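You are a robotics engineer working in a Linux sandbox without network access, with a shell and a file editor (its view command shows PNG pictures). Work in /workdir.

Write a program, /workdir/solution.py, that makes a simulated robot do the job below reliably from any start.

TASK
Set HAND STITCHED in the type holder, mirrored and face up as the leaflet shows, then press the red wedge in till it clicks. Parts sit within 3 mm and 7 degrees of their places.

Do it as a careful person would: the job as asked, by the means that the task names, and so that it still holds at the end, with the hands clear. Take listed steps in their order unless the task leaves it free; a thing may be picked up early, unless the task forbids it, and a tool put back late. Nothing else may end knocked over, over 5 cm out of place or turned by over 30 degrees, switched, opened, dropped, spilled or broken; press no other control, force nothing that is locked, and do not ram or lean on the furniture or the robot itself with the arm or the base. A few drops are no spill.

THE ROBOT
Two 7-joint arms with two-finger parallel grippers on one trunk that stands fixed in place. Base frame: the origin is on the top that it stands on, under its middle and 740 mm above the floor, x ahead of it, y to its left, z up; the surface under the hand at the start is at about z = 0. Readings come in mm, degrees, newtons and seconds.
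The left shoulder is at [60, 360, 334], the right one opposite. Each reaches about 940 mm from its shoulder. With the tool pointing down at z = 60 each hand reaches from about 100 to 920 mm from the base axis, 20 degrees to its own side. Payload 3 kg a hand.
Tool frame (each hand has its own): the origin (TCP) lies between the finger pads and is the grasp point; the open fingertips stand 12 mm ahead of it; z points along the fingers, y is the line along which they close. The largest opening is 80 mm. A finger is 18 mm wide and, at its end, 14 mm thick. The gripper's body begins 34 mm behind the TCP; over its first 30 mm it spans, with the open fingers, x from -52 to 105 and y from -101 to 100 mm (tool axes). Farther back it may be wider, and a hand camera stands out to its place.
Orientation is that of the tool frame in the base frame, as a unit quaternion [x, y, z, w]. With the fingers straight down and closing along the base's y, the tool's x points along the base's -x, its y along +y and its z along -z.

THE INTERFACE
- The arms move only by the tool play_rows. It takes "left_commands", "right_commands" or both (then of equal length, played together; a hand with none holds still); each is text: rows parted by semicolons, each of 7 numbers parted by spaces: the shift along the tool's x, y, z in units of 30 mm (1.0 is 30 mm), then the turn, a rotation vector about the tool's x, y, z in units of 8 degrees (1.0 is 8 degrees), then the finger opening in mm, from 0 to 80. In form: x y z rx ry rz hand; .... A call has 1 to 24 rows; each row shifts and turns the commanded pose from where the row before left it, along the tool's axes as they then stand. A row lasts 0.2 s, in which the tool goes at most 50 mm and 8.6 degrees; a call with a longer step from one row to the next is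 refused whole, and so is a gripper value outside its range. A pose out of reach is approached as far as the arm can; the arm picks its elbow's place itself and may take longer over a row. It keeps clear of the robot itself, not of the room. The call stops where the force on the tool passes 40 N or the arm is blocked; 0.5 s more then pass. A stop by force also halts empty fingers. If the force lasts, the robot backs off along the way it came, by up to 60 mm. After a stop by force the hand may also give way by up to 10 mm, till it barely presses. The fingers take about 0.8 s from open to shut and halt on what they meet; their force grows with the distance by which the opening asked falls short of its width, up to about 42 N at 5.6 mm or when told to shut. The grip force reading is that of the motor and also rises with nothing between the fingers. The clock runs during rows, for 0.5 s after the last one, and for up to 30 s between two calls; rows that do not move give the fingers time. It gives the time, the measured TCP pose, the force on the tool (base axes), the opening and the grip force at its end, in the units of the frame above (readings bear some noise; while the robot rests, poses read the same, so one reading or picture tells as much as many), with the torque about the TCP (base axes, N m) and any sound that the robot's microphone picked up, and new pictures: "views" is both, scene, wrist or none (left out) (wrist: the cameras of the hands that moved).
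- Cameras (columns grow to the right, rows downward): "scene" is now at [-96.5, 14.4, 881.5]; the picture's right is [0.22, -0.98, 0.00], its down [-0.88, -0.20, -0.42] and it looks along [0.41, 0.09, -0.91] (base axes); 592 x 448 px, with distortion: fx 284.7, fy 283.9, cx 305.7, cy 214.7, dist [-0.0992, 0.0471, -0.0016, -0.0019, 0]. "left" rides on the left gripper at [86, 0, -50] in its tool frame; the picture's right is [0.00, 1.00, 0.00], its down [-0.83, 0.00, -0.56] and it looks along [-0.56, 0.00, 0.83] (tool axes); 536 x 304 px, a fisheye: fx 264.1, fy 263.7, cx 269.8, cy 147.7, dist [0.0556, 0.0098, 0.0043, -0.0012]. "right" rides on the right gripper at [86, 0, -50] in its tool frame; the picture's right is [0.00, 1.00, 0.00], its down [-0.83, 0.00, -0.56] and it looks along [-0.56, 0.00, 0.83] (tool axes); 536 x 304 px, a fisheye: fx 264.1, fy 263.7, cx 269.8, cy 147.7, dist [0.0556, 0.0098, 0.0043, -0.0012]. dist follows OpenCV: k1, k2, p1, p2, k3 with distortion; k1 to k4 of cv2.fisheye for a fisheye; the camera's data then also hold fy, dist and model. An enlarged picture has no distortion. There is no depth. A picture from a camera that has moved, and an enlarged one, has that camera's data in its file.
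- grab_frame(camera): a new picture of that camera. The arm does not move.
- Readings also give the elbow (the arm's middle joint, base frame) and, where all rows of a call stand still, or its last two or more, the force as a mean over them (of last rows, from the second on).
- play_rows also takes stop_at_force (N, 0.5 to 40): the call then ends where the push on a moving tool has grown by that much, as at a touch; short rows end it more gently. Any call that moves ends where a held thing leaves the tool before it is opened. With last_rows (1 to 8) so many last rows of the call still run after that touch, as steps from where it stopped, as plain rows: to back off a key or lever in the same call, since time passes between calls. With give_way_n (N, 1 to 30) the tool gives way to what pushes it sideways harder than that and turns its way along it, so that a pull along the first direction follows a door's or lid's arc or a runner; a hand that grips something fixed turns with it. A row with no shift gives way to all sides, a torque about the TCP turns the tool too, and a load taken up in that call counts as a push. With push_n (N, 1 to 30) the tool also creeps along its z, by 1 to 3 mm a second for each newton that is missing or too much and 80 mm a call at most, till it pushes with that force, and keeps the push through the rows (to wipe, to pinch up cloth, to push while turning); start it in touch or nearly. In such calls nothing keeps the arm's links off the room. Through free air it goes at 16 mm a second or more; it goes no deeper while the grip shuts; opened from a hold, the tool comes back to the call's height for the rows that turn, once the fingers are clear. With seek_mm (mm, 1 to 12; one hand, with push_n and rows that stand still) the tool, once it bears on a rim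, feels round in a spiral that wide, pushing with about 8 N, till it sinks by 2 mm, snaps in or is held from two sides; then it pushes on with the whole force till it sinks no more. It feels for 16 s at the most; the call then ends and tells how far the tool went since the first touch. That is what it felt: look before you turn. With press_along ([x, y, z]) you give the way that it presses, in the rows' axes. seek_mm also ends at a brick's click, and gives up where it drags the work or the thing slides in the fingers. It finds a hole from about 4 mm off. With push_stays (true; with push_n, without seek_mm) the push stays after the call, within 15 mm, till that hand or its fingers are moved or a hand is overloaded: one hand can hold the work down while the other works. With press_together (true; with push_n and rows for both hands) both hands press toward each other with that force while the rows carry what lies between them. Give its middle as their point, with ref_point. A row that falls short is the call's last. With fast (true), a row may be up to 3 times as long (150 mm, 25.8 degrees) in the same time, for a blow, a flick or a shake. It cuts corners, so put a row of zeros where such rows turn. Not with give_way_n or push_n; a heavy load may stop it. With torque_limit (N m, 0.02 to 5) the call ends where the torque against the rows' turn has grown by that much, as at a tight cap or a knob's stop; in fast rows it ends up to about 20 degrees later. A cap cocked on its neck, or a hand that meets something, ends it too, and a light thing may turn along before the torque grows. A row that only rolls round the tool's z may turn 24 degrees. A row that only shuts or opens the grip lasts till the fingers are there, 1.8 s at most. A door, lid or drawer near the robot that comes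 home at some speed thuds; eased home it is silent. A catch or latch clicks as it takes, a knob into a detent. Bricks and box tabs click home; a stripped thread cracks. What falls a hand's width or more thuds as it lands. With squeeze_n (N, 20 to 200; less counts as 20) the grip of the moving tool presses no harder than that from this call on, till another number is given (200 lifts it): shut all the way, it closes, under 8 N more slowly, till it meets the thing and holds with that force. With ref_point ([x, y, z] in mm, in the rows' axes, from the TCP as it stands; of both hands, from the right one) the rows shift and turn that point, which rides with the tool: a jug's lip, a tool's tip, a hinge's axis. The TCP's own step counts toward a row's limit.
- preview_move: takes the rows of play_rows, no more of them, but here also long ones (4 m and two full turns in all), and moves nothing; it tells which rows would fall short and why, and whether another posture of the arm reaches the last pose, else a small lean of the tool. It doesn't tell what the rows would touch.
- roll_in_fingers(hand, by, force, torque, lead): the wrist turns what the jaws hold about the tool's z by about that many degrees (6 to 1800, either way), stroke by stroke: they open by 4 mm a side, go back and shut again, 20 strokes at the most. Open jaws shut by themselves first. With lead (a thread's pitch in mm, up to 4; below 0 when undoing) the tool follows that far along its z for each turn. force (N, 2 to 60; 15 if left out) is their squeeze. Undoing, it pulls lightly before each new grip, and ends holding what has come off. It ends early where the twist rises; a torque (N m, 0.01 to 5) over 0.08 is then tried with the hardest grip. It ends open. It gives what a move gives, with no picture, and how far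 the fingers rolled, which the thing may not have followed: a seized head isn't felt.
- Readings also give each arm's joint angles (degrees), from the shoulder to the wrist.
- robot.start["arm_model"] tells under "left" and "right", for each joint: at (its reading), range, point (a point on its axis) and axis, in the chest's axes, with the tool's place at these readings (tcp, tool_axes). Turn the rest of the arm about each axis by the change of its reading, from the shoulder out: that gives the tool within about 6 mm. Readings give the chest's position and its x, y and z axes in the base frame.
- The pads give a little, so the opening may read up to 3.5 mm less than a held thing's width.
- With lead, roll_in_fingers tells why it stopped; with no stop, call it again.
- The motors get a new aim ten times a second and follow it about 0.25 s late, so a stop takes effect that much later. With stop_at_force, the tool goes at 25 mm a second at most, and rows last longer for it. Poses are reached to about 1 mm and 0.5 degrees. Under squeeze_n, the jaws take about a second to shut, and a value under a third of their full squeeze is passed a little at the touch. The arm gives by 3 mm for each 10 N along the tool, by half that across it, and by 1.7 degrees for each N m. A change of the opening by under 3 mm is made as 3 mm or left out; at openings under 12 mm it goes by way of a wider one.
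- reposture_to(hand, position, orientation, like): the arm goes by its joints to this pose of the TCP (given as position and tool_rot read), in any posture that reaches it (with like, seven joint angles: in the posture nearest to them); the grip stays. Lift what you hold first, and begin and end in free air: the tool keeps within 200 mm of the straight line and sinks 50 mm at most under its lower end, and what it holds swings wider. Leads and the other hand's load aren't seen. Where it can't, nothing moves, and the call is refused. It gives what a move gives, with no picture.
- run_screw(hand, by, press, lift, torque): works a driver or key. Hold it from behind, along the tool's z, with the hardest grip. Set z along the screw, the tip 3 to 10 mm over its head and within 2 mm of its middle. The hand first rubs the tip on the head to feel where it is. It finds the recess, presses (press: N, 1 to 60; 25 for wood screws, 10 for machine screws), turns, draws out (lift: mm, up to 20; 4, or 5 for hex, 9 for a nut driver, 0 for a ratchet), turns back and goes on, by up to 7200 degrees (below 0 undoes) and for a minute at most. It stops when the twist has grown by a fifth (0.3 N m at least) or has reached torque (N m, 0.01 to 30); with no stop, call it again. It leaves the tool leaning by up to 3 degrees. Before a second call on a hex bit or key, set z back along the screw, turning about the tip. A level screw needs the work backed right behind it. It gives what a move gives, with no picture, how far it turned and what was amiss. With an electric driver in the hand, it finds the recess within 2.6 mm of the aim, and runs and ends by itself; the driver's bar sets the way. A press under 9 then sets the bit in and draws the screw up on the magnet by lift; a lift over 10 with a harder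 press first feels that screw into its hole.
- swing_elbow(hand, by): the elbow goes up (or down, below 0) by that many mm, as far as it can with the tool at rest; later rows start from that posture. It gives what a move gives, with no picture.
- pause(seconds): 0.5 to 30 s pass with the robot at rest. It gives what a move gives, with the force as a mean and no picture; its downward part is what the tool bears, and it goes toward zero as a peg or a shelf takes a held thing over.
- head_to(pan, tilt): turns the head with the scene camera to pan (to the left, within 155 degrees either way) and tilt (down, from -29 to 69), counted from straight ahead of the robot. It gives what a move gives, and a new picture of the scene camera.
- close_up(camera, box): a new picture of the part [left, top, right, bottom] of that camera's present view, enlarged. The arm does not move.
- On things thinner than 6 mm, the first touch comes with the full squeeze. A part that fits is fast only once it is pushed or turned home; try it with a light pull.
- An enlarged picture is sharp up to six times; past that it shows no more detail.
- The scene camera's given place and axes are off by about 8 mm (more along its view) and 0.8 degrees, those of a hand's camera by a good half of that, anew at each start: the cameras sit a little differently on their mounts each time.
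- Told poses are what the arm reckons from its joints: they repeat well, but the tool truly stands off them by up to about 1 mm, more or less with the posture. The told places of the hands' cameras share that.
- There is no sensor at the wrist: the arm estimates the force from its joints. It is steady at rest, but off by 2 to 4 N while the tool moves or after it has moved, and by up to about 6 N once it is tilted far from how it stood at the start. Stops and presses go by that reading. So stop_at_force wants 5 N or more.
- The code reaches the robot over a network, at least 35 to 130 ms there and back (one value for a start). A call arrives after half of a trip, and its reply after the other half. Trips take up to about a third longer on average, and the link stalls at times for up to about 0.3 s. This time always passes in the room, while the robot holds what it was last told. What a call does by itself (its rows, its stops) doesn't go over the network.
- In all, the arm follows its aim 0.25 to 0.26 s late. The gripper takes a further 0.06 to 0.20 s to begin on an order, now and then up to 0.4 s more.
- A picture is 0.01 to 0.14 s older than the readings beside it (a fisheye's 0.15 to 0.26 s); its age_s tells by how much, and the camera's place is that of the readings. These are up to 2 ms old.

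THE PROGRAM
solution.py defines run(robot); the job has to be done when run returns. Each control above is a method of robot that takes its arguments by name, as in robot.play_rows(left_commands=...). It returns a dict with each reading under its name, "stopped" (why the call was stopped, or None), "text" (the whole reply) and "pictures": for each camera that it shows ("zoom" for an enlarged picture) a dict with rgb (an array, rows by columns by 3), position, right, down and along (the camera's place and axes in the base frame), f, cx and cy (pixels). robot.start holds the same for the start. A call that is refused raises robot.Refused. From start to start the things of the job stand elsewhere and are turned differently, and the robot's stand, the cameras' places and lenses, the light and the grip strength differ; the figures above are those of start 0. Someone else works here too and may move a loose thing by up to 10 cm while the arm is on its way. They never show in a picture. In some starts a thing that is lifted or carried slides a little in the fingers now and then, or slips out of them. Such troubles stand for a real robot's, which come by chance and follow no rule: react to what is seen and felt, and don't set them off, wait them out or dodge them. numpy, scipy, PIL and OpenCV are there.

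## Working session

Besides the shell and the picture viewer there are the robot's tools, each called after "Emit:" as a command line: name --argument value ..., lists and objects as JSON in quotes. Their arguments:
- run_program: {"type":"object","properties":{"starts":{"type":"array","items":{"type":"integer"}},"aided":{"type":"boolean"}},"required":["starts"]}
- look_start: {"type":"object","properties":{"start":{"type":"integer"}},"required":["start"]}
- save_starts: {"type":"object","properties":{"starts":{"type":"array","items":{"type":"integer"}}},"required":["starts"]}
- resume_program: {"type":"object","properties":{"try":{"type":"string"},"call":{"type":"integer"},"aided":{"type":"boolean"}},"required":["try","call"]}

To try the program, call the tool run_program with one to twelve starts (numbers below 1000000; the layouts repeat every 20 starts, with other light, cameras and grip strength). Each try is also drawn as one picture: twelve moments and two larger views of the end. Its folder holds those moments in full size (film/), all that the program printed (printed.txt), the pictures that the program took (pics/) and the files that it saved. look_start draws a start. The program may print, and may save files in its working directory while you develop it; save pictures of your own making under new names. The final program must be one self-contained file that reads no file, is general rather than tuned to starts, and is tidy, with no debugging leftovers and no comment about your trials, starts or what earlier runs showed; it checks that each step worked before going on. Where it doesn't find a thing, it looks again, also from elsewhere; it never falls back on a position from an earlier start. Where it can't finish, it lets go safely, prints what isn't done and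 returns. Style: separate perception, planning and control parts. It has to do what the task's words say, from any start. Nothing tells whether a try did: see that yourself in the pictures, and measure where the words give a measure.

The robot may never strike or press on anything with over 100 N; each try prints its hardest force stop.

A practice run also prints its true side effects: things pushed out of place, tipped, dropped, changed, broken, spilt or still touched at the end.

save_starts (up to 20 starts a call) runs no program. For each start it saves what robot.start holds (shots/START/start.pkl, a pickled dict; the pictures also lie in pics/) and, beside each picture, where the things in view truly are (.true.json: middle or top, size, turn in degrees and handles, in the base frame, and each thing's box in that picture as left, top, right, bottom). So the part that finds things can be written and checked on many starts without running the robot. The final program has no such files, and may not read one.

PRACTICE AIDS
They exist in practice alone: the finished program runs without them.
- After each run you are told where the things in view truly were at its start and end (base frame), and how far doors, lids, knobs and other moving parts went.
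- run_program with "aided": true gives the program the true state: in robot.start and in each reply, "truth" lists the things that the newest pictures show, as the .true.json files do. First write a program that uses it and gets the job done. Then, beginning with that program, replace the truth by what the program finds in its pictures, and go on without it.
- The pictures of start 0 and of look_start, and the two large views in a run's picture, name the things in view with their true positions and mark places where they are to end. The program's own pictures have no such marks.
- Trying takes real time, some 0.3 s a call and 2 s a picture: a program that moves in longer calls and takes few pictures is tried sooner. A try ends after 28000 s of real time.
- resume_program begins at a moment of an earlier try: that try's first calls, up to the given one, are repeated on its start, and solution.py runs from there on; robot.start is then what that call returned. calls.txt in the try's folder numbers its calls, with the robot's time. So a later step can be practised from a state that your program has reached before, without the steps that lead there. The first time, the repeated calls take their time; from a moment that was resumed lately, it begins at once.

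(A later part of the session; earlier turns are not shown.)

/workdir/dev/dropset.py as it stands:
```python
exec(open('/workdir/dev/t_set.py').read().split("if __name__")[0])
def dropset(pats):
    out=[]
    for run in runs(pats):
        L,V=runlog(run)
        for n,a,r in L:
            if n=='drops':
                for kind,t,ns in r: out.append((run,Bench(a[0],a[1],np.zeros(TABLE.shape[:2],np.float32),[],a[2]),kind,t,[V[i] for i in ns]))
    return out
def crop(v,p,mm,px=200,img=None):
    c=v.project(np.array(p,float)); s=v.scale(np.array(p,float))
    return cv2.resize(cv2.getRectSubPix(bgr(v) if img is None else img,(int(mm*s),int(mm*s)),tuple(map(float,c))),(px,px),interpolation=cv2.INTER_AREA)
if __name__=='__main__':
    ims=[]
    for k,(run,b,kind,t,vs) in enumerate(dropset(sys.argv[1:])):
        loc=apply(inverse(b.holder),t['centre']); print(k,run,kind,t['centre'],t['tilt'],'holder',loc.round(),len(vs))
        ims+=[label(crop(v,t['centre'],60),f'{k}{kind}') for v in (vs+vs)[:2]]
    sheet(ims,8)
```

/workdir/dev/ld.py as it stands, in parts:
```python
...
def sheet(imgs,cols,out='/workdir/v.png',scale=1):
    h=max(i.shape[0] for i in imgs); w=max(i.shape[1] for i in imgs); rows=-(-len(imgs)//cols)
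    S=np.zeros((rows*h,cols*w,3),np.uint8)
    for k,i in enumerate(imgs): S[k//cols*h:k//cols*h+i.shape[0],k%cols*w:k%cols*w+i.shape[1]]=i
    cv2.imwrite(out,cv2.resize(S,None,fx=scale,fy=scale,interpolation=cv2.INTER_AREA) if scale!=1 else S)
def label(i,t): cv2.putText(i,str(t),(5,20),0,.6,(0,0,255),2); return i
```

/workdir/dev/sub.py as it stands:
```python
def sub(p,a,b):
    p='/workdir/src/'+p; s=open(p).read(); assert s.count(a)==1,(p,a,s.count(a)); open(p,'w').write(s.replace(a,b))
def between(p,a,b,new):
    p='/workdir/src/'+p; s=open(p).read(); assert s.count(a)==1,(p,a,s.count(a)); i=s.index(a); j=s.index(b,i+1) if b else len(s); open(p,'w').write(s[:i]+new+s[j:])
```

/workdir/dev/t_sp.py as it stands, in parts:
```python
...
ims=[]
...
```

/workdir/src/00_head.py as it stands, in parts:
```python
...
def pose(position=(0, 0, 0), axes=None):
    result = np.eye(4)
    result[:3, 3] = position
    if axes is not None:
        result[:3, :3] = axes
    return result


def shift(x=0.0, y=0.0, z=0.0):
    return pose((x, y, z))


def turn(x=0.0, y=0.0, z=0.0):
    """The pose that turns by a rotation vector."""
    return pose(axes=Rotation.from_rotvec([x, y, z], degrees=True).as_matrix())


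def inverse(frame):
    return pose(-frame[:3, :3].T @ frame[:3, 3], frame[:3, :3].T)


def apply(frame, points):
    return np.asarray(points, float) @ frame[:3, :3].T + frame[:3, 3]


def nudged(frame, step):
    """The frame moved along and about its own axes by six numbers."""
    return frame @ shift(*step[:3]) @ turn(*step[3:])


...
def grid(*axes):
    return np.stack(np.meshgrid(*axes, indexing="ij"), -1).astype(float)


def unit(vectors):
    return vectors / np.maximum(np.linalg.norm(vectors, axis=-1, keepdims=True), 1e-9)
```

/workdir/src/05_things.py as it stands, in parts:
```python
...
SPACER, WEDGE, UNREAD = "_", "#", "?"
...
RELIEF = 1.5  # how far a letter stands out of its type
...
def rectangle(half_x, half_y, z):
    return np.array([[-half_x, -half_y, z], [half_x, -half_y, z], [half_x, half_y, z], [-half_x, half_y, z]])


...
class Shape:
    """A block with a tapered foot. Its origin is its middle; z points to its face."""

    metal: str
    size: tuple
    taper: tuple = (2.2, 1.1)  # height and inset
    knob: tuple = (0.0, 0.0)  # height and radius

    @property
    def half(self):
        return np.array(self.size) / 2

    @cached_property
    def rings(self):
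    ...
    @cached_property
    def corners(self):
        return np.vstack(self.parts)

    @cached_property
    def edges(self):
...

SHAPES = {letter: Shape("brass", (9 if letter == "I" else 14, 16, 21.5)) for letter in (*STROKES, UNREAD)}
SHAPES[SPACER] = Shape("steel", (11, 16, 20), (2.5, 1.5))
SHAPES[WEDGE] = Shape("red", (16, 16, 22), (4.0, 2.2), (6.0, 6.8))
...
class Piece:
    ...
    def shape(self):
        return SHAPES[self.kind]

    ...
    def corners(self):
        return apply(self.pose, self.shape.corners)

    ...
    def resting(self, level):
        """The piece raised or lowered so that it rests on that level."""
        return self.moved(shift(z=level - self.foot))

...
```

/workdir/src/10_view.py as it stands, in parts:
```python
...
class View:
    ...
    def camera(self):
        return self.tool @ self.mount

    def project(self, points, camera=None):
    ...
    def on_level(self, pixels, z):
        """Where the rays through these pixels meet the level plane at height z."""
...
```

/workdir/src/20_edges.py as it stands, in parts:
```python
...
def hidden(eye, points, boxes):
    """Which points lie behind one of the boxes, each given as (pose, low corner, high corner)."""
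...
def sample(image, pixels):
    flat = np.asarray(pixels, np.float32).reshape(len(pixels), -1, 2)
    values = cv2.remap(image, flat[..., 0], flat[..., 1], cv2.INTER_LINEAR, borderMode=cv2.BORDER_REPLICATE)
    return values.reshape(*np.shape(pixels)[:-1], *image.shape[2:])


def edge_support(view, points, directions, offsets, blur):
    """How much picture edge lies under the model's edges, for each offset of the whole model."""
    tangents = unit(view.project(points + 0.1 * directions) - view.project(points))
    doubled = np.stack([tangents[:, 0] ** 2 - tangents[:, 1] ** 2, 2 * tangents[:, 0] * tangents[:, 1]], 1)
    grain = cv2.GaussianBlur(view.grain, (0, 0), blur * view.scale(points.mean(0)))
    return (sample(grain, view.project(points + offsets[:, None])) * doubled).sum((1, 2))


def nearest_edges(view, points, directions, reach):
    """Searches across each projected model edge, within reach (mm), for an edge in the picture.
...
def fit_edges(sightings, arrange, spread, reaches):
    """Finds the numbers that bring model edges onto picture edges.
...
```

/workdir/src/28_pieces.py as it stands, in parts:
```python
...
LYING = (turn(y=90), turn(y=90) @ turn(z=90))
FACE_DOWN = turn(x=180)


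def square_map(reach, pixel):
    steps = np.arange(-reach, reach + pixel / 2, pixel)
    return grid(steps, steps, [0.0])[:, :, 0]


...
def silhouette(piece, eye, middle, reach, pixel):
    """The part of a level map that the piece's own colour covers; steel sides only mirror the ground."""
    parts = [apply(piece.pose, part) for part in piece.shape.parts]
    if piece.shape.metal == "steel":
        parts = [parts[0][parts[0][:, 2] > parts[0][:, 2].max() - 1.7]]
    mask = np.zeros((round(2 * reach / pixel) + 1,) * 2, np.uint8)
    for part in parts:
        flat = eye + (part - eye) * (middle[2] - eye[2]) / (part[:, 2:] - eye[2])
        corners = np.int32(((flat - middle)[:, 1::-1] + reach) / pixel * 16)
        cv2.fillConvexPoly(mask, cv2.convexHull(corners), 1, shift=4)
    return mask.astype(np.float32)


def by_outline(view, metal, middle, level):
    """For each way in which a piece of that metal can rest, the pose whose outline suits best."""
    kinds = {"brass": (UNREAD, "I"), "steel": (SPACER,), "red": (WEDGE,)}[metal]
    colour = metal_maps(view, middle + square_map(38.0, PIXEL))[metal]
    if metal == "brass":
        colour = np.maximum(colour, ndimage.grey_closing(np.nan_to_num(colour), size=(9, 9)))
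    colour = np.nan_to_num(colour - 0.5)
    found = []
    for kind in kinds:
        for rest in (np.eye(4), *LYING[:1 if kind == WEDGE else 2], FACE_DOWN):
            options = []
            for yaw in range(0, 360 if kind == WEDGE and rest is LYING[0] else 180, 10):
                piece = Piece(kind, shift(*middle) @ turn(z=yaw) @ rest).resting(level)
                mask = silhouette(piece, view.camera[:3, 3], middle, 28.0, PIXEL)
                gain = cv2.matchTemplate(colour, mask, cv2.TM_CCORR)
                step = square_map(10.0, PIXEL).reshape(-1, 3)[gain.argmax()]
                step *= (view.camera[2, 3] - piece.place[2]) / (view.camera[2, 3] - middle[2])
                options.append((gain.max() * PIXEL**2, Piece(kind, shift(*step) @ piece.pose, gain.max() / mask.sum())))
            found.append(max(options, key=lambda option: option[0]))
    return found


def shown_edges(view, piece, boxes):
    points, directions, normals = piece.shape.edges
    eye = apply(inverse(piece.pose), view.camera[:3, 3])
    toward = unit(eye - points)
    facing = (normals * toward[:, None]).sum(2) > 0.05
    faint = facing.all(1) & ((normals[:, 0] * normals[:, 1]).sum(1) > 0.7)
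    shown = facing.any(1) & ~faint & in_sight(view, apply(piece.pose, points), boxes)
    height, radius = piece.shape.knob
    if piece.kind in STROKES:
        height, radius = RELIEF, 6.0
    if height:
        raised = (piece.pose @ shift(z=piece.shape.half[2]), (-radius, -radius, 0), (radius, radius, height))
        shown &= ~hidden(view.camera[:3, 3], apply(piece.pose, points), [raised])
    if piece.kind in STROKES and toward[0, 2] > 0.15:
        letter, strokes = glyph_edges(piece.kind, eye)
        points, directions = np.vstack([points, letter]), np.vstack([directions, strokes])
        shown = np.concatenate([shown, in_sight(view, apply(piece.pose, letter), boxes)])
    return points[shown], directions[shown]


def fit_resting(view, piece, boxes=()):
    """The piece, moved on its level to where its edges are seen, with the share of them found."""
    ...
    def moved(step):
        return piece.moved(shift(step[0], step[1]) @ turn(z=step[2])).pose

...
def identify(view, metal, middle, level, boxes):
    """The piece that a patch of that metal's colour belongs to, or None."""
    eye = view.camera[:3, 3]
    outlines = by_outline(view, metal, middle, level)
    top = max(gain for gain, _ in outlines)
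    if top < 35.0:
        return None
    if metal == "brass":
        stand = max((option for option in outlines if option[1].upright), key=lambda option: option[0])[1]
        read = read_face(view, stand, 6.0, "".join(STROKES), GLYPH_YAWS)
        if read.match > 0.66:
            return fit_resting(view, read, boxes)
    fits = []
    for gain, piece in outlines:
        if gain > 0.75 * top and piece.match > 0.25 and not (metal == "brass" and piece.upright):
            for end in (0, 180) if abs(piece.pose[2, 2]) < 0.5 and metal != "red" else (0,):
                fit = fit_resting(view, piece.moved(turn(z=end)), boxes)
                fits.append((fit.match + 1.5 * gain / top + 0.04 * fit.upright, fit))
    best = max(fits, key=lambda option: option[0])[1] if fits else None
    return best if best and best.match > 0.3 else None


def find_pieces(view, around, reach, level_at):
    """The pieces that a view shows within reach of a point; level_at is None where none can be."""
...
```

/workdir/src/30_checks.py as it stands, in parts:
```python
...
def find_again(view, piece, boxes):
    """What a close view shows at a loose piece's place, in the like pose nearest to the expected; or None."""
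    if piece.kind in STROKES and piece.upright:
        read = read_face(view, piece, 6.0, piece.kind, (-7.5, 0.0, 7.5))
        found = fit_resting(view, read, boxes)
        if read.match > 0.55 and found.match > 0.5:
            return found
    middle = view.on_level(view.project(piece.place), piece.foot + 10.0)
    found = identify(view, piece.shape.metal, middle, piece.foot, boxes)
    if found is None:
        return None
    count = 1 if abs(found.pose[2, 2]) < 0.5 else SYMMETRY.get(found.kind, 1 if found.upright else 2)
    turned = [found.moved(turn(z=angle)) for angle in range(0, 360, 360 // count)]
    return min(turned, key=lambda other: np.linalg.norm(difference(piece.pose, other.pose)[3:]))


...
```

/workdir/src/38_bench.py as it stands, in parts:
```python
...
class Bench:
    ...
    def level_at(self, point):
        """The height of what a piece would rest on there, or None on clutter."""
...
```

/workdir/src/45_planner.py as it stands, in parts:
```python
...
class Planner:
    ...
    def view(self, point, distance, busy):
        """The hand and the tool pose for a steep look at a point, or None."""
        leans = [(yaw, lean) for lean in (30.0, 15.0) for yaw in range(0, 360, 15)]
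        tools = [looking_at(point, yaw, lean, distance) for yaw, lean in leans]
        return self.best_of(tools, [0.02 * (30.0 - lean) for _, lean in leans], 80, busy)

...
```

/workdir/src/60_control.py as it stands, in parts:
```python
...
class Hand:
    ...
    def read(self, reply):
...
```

View /workdir/v.png

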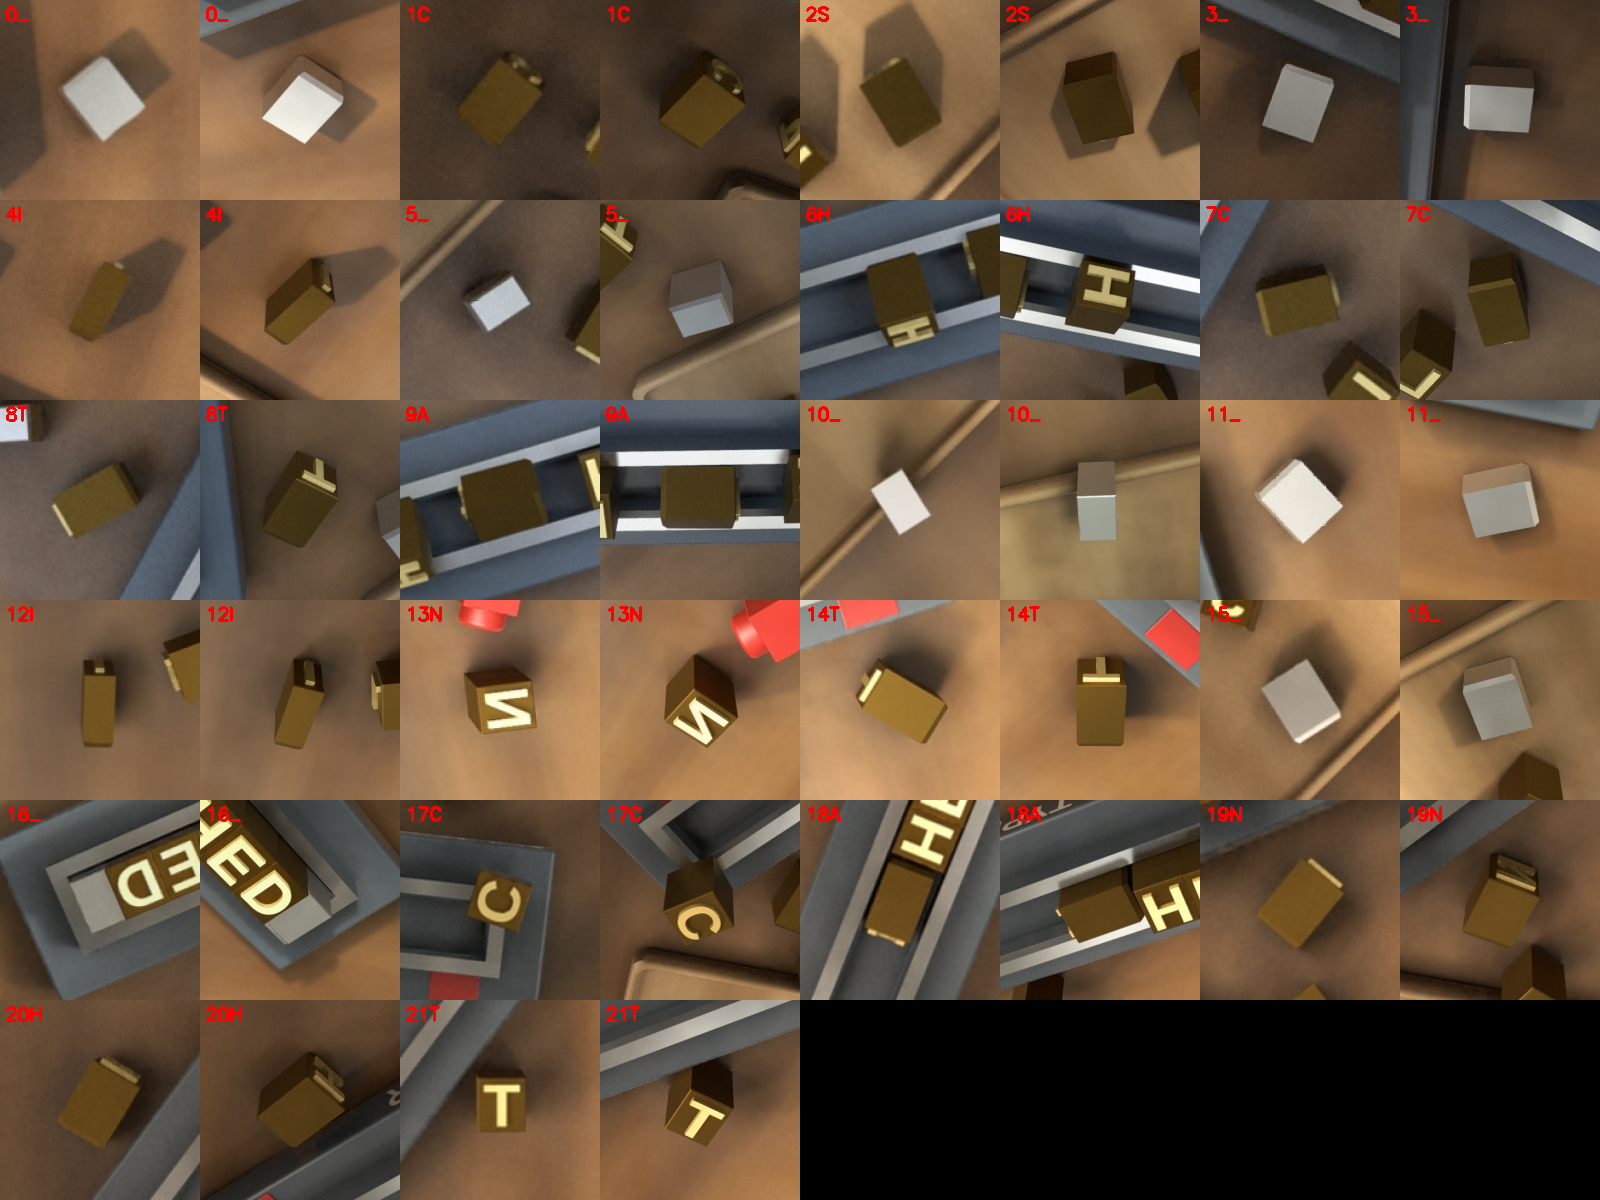

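```bash
cd /workdir && python - <<'E'
exec(open('dev/sub.py').read())
sub('28_pieces.py','''        if read.match > 0.66:
            return fit_resting(view, read, boxes)
''','''        found = fit_resting(view, read, boxes)
        if read.match > 0.66 and found.match > 0.45:
            return found
''')
E
cat > dev/t_drop.py <<'E'
exec(open('/workdir/dev/dropset.py').read().split("if __name__=='__main__':\n    ims")[0])
def st(p): return 'up' if p.upright else 'down' if p.pose[2,2]<-.9 else f'L{np.degrees(np.arctan2(p.pose[1,2],p.pose[0,2])):.0f}' if abs(p.pose[2,2])<.2 else f'tilt{np.degrees(np.arccos(p.pose[2,2])):.0f}'
if __name__=='__main__':
  for k,(run,b,kind,t,vs) in enumerate(dropset(sys.argv[1:])):
    c=np.array(t['centre']); out=[]
    for j,v in enumerate(vs):
        if j==0: ps=[p for p in find_pieces(v,c,30,b.level_at) if np.linalg.norm(p.place-c)<14]; p=ps[0] if ps else None
        else:
            lv=b.level_at(c); p=identify(v,SHAPES[kind].metal,v.on_level(v.project(c),lv+10),lv,[r.box for r in b.row])
        out.append('-' if p is None else f"{p.kind}{st(p)} d{np.linalg.norm(p.place-c):.0f} m{p.match:.2f}")
    print(k,kind,t['tilt'],t['yaw'],' | '.join(out))
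E
python dev/t_drop.py 020
```

```text
0 _ 90 125.0 _L128 d1 m0.60 | _L129 d1 m0.77 | _L129 d1 m0.77 | _L129 d1 m0.78
1 C 90 -122.0 ?L-115 d0 m0.83 | ?L67 d0 m0.68 | ?L-115 d0 m0.92 | ?L-115 d1 m0.85
2 S 90 -35.0 ?L-104 d1 m0.95 | ?L-104 d1 m0.85 | ?L-104 d1 m0.93 | ?L-104 d1 m0.80
3 _ 90 101.0 _L-79 d1 m0.81 | _L-79 d5 m0.59 | _L101 d1 m0.77 | _L-78 d1 m0.86
4 I 90 -12.0 IL-103 d1 m0.67 | IL-103 d1 m0.87 | IL-101 d1 m0.90 | IL-102 d1 m0.90
5 _ 180 -101.0 _up d2 m0.64 | _up d2 m0.80 | _up d1 m0.83 | _up d1 m0.84
6 H 54 -44.0 Lup d4 m0.57 | Iup d7 m0.59 | Iup d7 m0.59 | Iup d7 m0.58
7 C 90 89.0 ?L179 d1 m0.85 | ?L178 d1 m0.82 | ?L179 d0 m0.84 | ?L179 d1 m0.88
8 T 90 105.0 ?L15 d0 m0.80 | ?L15 d1 m0.93 | ?L14 d0 m0.91 | ?L16 d1 m0.83
9 A 90 135.0 ?L37 d4 m0.37 | IL46 d3 m0.69 | - | ?down d1 m0.58
10 _ 0 -12.0 _up d5 m0.98 | _up d6 m0.72 | _up d6 m0.52 | _up d6 m0.63
11 _ 90 114.0 _L120 d1 m0.77 | _L119 d1 m0.89 | _L118 d1 m0.64 | _L118 d1 m0.82
12 I 90 -1.0 IL-92 d1 m0.90 | IL-92 d2 m0.92 | IL-91 d2 m0.84 | IL-92 d1 m0.95
13 N 0 82.0 Nup d1 m0.90 | Nup d1 m0.88 | Nup d1 m0.77 | Nup d1 m0.84
14 T 90 45.0 ?L133 d0 m0.80 | ?L-45 d1 m0.84 | ?L-45 d1 m0.93 | ?L-45 d1 m0.94
15 _ 90 -72.0 _L-102 d1 m0.93 | _L-103 d1 m0.74 | _L76 d1 m0.81 | _L-103 d1 m0.88
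16 _ 0 -127.0 Dup d13 m0.85 | - | _L27 d12 m0.34 | _L42 d15 m0.32
17 C 0 -48.0 Cup d10 m0.69 | ?L132 d18 m0.51 | ?L-41 d23 m0.46 | ?L41 d16 m0.51
18 A 90 -36.0 ?L54 d1 m0.94 | Hup d20 m0.76 | Iup d16 m0.52 | Iup d17 m0.53
19 N 90 -99.0 ?L-99 d2 m0.97 | ?L-99 d1 m0.72 | ?L-99 d1 m0.93 | ?L-98 d1 m0.78
20 H 90 59.0 ?L-121 d1 m0.80 | ?L-121 d1 m0.75 | ?L60 d0 m0.71 | ?L-122 d0 m0.90
21 T 0 -180.0 Tup d1 m0.86 | Tup d1 m0.82 | Tup d1 m0.68 | Tup d1 m0.90
```

```bash
cd /workdir && cat > dev/t_x.py <<'E'
exec(open('/workdir/dev/t_drop.py').read().split("if __name__=='__main__':\n  for k")[0])
D=dropset(['020']); ims=[]
for k in (5,11,15):
    run,b,kind,t,vs=D[k]; c=np.array(t['centre'])
    for v in vs[1:]:
        lv=b.level_at(c); p=identify(v,'steel',v.on_level(v.project(c),lv+10),lv,[])
        if k==5: p=fit_resting(v,Piece('_',p.pose@FACE_DOWN))
        big=cv2.resize(bgr(v),None,fx=2,fy=2,interpolation=cv2.INTER_CUBIC)
        pts,_,nr=p.shape.edges; eye=apply(inverse(p.pose),v.camera[:3,3]); f=((nr*unit(eye-pts)[:,None]).sum(2)>0.05).any(1)
        for x,y in v.project(apply(p.pose,pts[f]))*2+.5: cv2.circle(big,(int(x*4),int(y*4)),4,(0,0,255),-1,cv2.LINE_AA,2)
        x,y=(v.project(p.place)*2).astype(int); ims.append(label(big[y-220:y+220,x-220:x+220].copy(),f'{p.match:.2f}'))
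sheet(ims,3)
E
python dev/t_x.py
```

```text
(no output)
```

View /workdir/v.png

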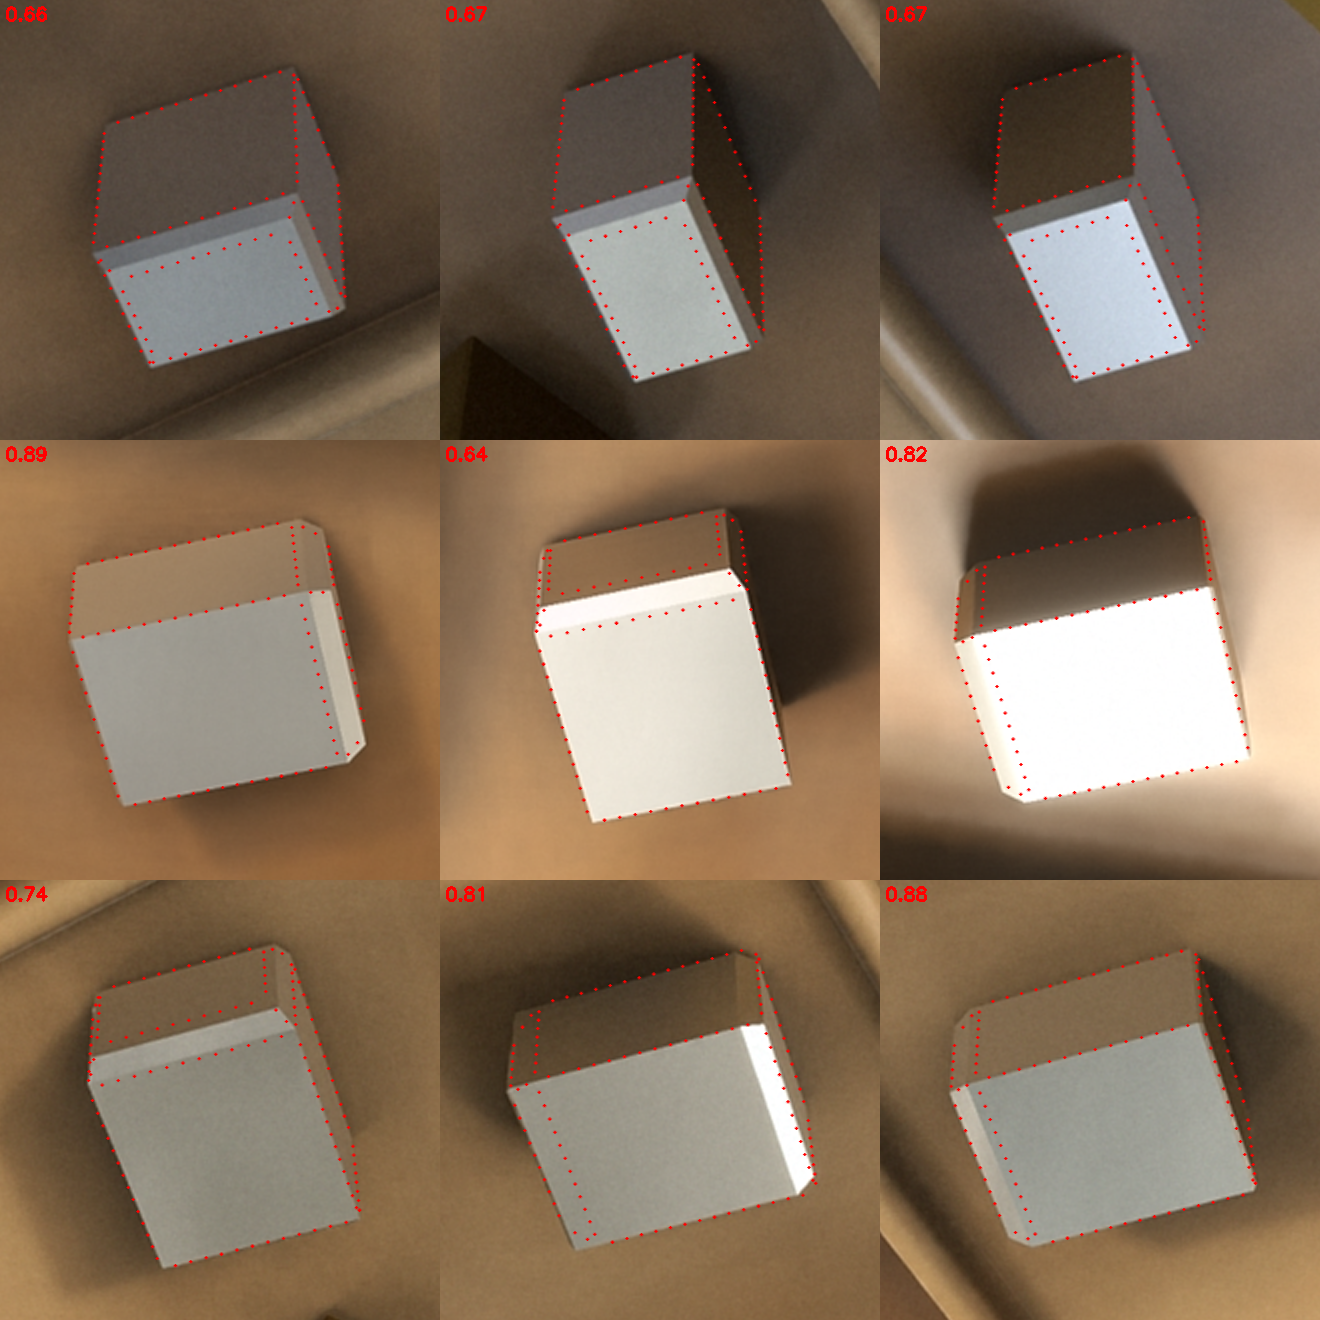

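```bash
cd /workdir && python - <<'E'
exec(open('dev/sub.py').read())
sub('28_pieces.py','''    faint = facing.all(1) & ((normals[:, 0] * normals[:, 1]).sum(1) > 0.7)
''','''    faint = facing.all(1) & ((normals[:, 0] * normals[:, 1]).sum(1) > 0.7) & (piece.shape.metal != "steel")
''')
sub('28_pieces.py','max() - 1.7]]','max() - 2.3]]')
E
cat > dev/t_shape.py <<'E'
exec(open('/workdir/dev/t_drop.py').read().split("if __name__=='__main__':\n  for k")[0])
from scipy.optimize import minimize
D=dropset(['020'])
def residual(views,p,shape0,kind):
    """joint linearised fit of pose per view + shape"""
def collect(ks):
    out=[]
    for k in ks:
        run,b,kind,t,vs=D[k]; c=np.array(t['centre']); lv=b.level_at(c)
        ps=[identify(v,SHAPES[kind].metal,v.on_level(v.project(c),lv+10),lv,[]) for v in vs[1:]]
        ax=np.sum([p.pose[:3,2]*p.match for p in ps],0)
        for v,p in zip(vs[1:],ps):
            if k==5: p=Piece('_',p.pose@FACE_DOWN) if p.upright else p
            elif p.pose[:3,2]@ax<0: p=p.moved(turn(z=180))
            out.append((v,p,lv))
    return out
def score(C,kind,size,taper):
    SHAPES[kind]=Shape(SHAPES[kind].metal,size,taper); E=[]
    for v,p,lv in C:
        q=fit_resting(v,p.resting(lv)); pts,dr=shown_edges(v,q,())
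        w=apply(q.pose,pts); px,nr,sc,wt=nearest_edges(v,w,dr@q.pose[:3,:3].T,.6)
        E.append(np.mean(wt*np.exp(-(((px-v.project(w))*nr).sum(1)/sc/.2)**2)))
    return np.mean(E)
for kind,ks,x0 in (('_',(0,3,5,11,15),[11,16,20,1.8,.9]),('?',(1,2,7,8,14,19,20),[14,16,21.5,1.8,.9])):
    C=collect(ks); x=np.array(x0,float); best=score(C,kind,tuple(x[:3]),tuple(x[3:])); print(kind,'start',best)
    for st_ in (.3,.15,.1):
        for rep in range(2):
            for i in range(5):
                for d in (-st_,st_):
                    y=x.copy(); y[i]+=d; s=score(C,kind,tuple(y[:3]),tuple(y[3:]))
                    if s>best: best,x=s,y
    print(kind,x,best)
E
python dev/t_shape.py
```

```text
_ start 0.7586304219982591
_ [10.85 16.   19.7   1.65  0.75] 0.8401888344778844
? start 0.8099199993660112
? [13.95 15.85 21.5   1.75  0.75] 0.8429744479448021
```

```bash
cd /workdir && python - <<'E'
exec(open('dev/sub.py').read())
sub('05_things.py','taper: tuple = (2.2, 1.1)','taper: tuple = (1.7, 0.8)')
sub('05_things.py','Shape("steel", (11, 16, 20), (2.5, 1.5))','Shape("steel", (11, 15.8, 19.8))')
sub('05_things.py','(9 if letter == "I" else 14, 16, 21.5)','(9 if letter == "I" else 14, 15.8, 21.5)')
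sub('28_pieces.py','max() - 2.3]]','max() - 1.9]]')
sub('05_things.py','''    def corners(self):
        return np.vstack(self.parts)
''','''    def corners(self):
        letter = [rectangle(3.0, 5.0, self.half[2] + RELIEF)] * (self.metal == "brass")
        return np.vstack(self.parts + letter)
''')
E
python dev/t_held2.py 017 018 019; python dev/t_drop.py 020 | grep " _ "
```

```text
prior err sd [0.66 0.42 0.53] [ 0.23  0.03 -0.09]
start14 18 D fit [ 0.8 -0.1 -0.2] 0.2 0.87 true [ 2.   0.5 -0.4] 0
start0 36 T fit [-0.6  0.1  3.1] 0.1 0.91 true [1.  0.4 2.6] 1
start14 50 _ fit [ 1.8  0.  -1.8] 3.4 0.79 true [-0.3  0.3 -0.1] 0
start14 58 N fit [ 0.2 -0.1  0.1] -0.9 0.86 true [ 2.1  0.3 -0.8] 0
start2 91 _ fit [-0.9  0.2 -0.1] -3.4 0.83 true [-1.5 -0.9 -1. ] 3
start101 22 E fit [-0.1  0.1  3.8] -1.0 0.89 true [0.2 0.8 2.8] 0
start105 22 E fit [-0.4 -0.1  0.4] -5.7 0.73 true [ 0.2 -0.3  0. ] 0
start108 38 I fit [0.2 0.1 0.7] 3.3 0.85 true [ 0.7  0.3 -0.5] 0
start108 58 D fit [-1.6 -0.1  1.1] -0.0 0.78 true [ 0.6  0.8 -0.2] 0
start109 70 H fit [-1.  -0.1  1. ] 5.4 0.78 true [-0.1  0.6  0.2] 0
146 mean [-0.58 -0.04  0.6   0.77 -0.35 -0.    0.51] sd [0.57 0.47 0.46 0.85 0.66 0.1  0.61]
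0 _ 90 125.0 _L129 d1 m0.57 | _L129 d1 m0.88 | _L129 d1 m0.88 | _L129 d1 m0.88
3 _ 90 101.0 _L-79 d1 m0.82 | _L-78 d6 m0.49 | _L-79 d1 m0.77 | _L-79 d1 m0.88
5 _ 180 -101.0 _down d1 m0.66 | _down d1 m0.94 | _down d1 m0.93 | _down d1 m0.92
10 _ 0 -12.0 _up d5 m0.97 | _up d6 m0.72 | _up d6 m0.49 | _up d6 m0.54
11 _ 90 114.0 _L119 d1 m0.83 | _L119 d1 m0.95 | _L118 d1 m0.84 | _L118 d1 m0.80
15 _ 90 -72.0 _L-102 d1 m0.94 | _L-103 d1 m0.87 | _L-103 d1 m0.92 | _L-103 d1 m0.91
16 _ 0 -127.0 - | - | - | _L179 d15 m0.32
```

```bash
cd /workdir && cat > src/29_fallen.py <<'E'
# ======================================================================================
# Perception: a fallen piece, in any pose, from close views from several sides
# ======================================================================================

CUBE = 21  # half the side of a piece's edge pattern, in cells of 1 mm
ROAM = 18  # how far from the given point a fallen piece is sought


@lru_cache(maxsize=None)
def attitudes():
    """Evenly spread turns of a block, leaving out those that give the same outline."""
    turns = Rotation.random(20000, random_state=0).as_matrix()
    return turns[(turns[:, 2, 2] > 0) & (turns[:, 2, 1] > 0)]


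def attitude_support(view, shape, middle, offsets, boxes):
    """How much picture edge lies under a block's edges, for each attitude and each offset from the middle."""
    centre, scale = view.project(middle), view.scale(middle)
    span = CUBE + 2 * ROAM
    pixels = centre + scale * square_map(span, 1.0)[..., :2]
    grain = sample(cv2.GaussianBlur(view.grain, (0, 0), 0.6 * scale), pixels)
    grain[hidden(view.camera[:3, 3], view.on_level(pixels, middle[2] - 8.0), boxes)] = 0.0
    points, directions, normals = (part[::2] for part in shape.edges)
    eyes = (view.camera[:3, 3] - middle) @ attitudes()
    shown = (np.einsum("pfk,ak->apf", normals, unit(eyes)) > 0.1).any(2)
    ends = [view.project(middle + end @ attitudes().transpose(0, 2, 1)) for end in (points, points + 0.1 * directions)]
    cells = np.clip(np.round((ends[0] - centre) / scale).astype(int) + CUBE, 0, 2 * CUBE)
    patterns = np.zeros((len(eyes), 2 * CUBE + 1, 2 * CUBE + 1, 2), np.float32)
    patterns[np.nonzero(shown)[0], cells[shown][:, 0], cells[shown][:, 1]] = doubled((ends[1] - ends[0])[shown])
    windows = np.lib.stride_tricks.sliding_window_view(grain, patterns.shape[1:])[:, :, 0]
    steps = np.clip(np.round((view.project(middle + offsets) - centre) / scale).astype(int), -2 * ROAM, 2 * ROAM) + 2 * ROAM
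    used, index = np.unique(steps, axis=0, return_inverse=True)
    support = patterns.reshape(len(eyes), -1) @ windows[used[:, 0], used[:, 1]].reshape(len(used), -1).T
    return support[:, index.ravel()]


def fit_free(views, piece, boxes):
    """The piece, moved in any way to where its edges are seen, with the share of them found."""
    for reaches in ((2.0, 1.3), (0.9, 0.6)):
        sightings = [(view, *shown_edges(view, piece, boxes)) for view in views]
        if min(len(points) for _, points, _ in sightings) < 10:
            return Piece(piece.kind, piece.pose, 0.0)

        def arrange(step):
            cameras = [view.camera @ shift(*slip) for view, slip in zip(views, step[6:].reshape(-1, 2))]
            return [(nudged(piece.pose, step[:6]), camera) for camera in cameras]

        step, matches = fit_edges(sightings, arrange, (3.0,) * 3 + (10.0,) * 3 + (0.4,) * 2 * len(views), reaches)
        piece = Piece(piece.kind, nudged(piece.pose, step[:6]), float(np.concatenate(matches).mean()))
    return piece


def locate(views, metal, middle, boxes):
    """The piece of that metal near a point, or None. A type is read if it stands face up."""
    steps = np.arange(-ROAM, ROAM + 0.1, 1.5)
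    offsets = grid(steps, steps, steps).reshape(-1, 3)
    offsets = offsets[(np.linalg.norm(offsets, axis=1) <= ROAM) & (middle[2] + offsets[:, 2] > 3.0)]
    fits = []
    for kind in KINDS[metal]:
        support = sum(attitude_support(view, SHAPES[kind], middle, offsets, boxes) for view in views)
        best, scores = support.argmax(1), support.max(1)
        for _ in range(4):
            axes, offset = attitudes()[scores.argmax()], offsets[best[scores.argmax()]]
            found = fit_free(views, Piece(kind, pose(middle + offset, axes)), boxes)
            fits += [found, fit_free(views, Piece(kind, found.pose @ FACE_DOWN), boxes)]
            scores[np.abs((attitudes() * axes).sum(1)).min(1) > 0.95] = -np.inf
    return fits
E
python - <<'E'
exec(open('/workdir/dev/sub.py').read())
sub('20_edges.py','''def edge_support(''','''def doubled(tangents):
    """Directions in a picture as doubled angles, which do not tell forward from backward."""
    across, down = unit(tangents).T
    return np.stack([across**2 - down**2, 2 * across * down], 1)


def edge_support(''')
sub('20_edges.py','''    tangents = unit(view.project(points + 0.1 * directions) - view.project(points))
    doubled = np.stack([tangents[:, 0] ** 2 - tangents[:, 1] ** 2, 2 * tangents[:, 0] * tangents[:, 1]], 1)
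''','''    wanted = doubled(view.project(points + 0.1 * directions) - view.project(points))
''')
sub('20_edges.py','* doubled).sum','* wanted).sum')
sub('28_pieces.py','''    kinds = {"brass": (UNREAD, "I"), "steel": (SPACER,), "red": (WEDGE,)}[metal]
''','')
sub('28_pieces.py','for kind in kinds:','for kind in KINDS[metal]:')
sub('28_pieces.py','''FACE_DOWN = turn(x=180)
''','''FACE_DOWN = turn(x=180)
KINDS = {"brass": (UNREAD, "I"), "steel": (SPACER,), "red": (WEDGE,)}  # the blocks that differ in shape
''')
E
cat > dev/t_loc.py <<'E'
exec(open('/workdir/dev/t_drop.py').read().split("if __name__=='__main__':\n  for k")[0])
rng=np.random.default_rng(0)
for k,(run,b,kind,t,vs) in enumerate(dropset(sys.argv[1:])):
    c=np.array(t['centre']); t0=time.time()
    row=[r.box for r in b.row if np.linalg.norm(r.place-c)>4]
    fits=sorted(locate(vs[1:],SHAPES[kind].metal,c+rng.uniform(-7,7,3),row),key=lambda p:-p.match)
    seen=[]
    for p in fits:
        s=f"{p.kind}{st(p)} d{np.linalg.norm(p.place-c):.0f}"
        if not any(np.linalg.norm(p.pose[:3,2]-q.pose[:3,2])<.15 and p.kind==q.kind for q,_ in seen): seen.append((p,s+f' m{p.match:.2f}'))
    print(k,kind,t['tilt'],f'{time.time()-t0:.1f}s',' | '.join(s for _,s in seen[:4]))
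E
python dev/t_loc.py 020
```

```text
0 _ 90 1.3s _L129 d1 m0.90 | _L-50 d1 m0.69 | _L-53 d1 m0.65 | _tilt66 d14 m0.50
1 C 90 3.2s ?L-115 d0 m0.89 | IL-114 d3 m0.82 | ?L67 d1 m0.73 | IL67 d3 m0.70
2 S 90 3.0s ?L-104 d1 m0.93 | IL-104 d3 m0.79 | ?L76 d1 m0.78 | IL76 d3 m0.65
3 _ 90 1.2s _L-79 d0 m0.89 | _L101 d1 m0.70 | _L101 d1 m0.58
4 I 90 3.0s IL-102 d1 m0.93 | IL78 d1 m0.73 | IL82 d1 m0.60 | Itilt75 d2 m0.54
5 _ 180 1.4s _down d1 m0.93 | _up d1 m0.86 | _L-13 d0 m0.56 | _tilt75 d1 m0.52
6 H 54 3.2s Itilt125 d3 m0.78 | ?tilt126 d1 m0.77 | ?tilt58 d1 m0.70 | ?tilt61 d1 m0.60
7 C 90 2.8s ?L179 d0 m0.90 | ?L-1 d0 m0.82 | IL178 d3 m0.67 | IL-2 d3 m0.63
8 T 90 2.9s ?L15 d1 m0.93 | ?L-165 d1 m0.77 | IL14 d3 m0.69 | IL-166 d4 m0.61
9 A 90 3.1s ?L-135 d1 m0.89 | ?L46 d1 m0.77 | IL-135 d3 m0.76 | IL45 d3 m0.69
10 _ 0 1.6s _up d0 m0.91 | _down d1 m0.63 | _L-103 d1 m0.48 | _L77 d1 m0.46
11 _ 90 1.2s _L119 d0 m0.91 | _L-62 d0 m0.69
12 I 90 3.1s IL-91 d1 m0.96 | IL89 d1 m0.83 | ?L-91 d3 m0.54 | ?L92 d2 m0.51
13 N 0 2.8s ?up d1 m0.86 | ?down d1 m0.60 | Idown d2 m0.54 | Iup d3 m0.52
14 T 90 2.8s ?L-45 d1 m0.96 | ?L135 d1 m0.87 | IL-45 d3 m0.59 | IL135 d3 m0.55
15 _ 90 1.5s _L-103 d1 m0.91 | _L77 d1 m0.69
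16 _ 0 1.5s _tilt114 d4 m0.51 | _L-37 d4 m0.50 | _tilt78 d5 m0.45 | _tilt75 d4 m0.44
17 C 0 3.3s ?up d2 m0.91 | Iup d2 m0.60 | ?down d1 m0.60 | Idown d2 m0.50
18 A 90 3.2s ?L54 d1 m0.72 | ?L-126 d0 m0.70 | IL-127 d2 m0.58 | IL-123 d1 m0.54
19 N 90 2.4s ?L-99 d1 m0.88 | ?L81 d1 m0.84 | IL-99 d3 m0.75 | IL79 d2 m0.61
20 H 90 2.5s ?L-121 d1 m0.90 | ?L60 d1 m0.73 | IL61 d2 m0.67 | IL-121 d3 m0.66
21 T 0 3.2s ?up d2 m0.86 | ?down d0 m0.67 | Idown d1 m0.49 | IL1 d4 m0.48
```

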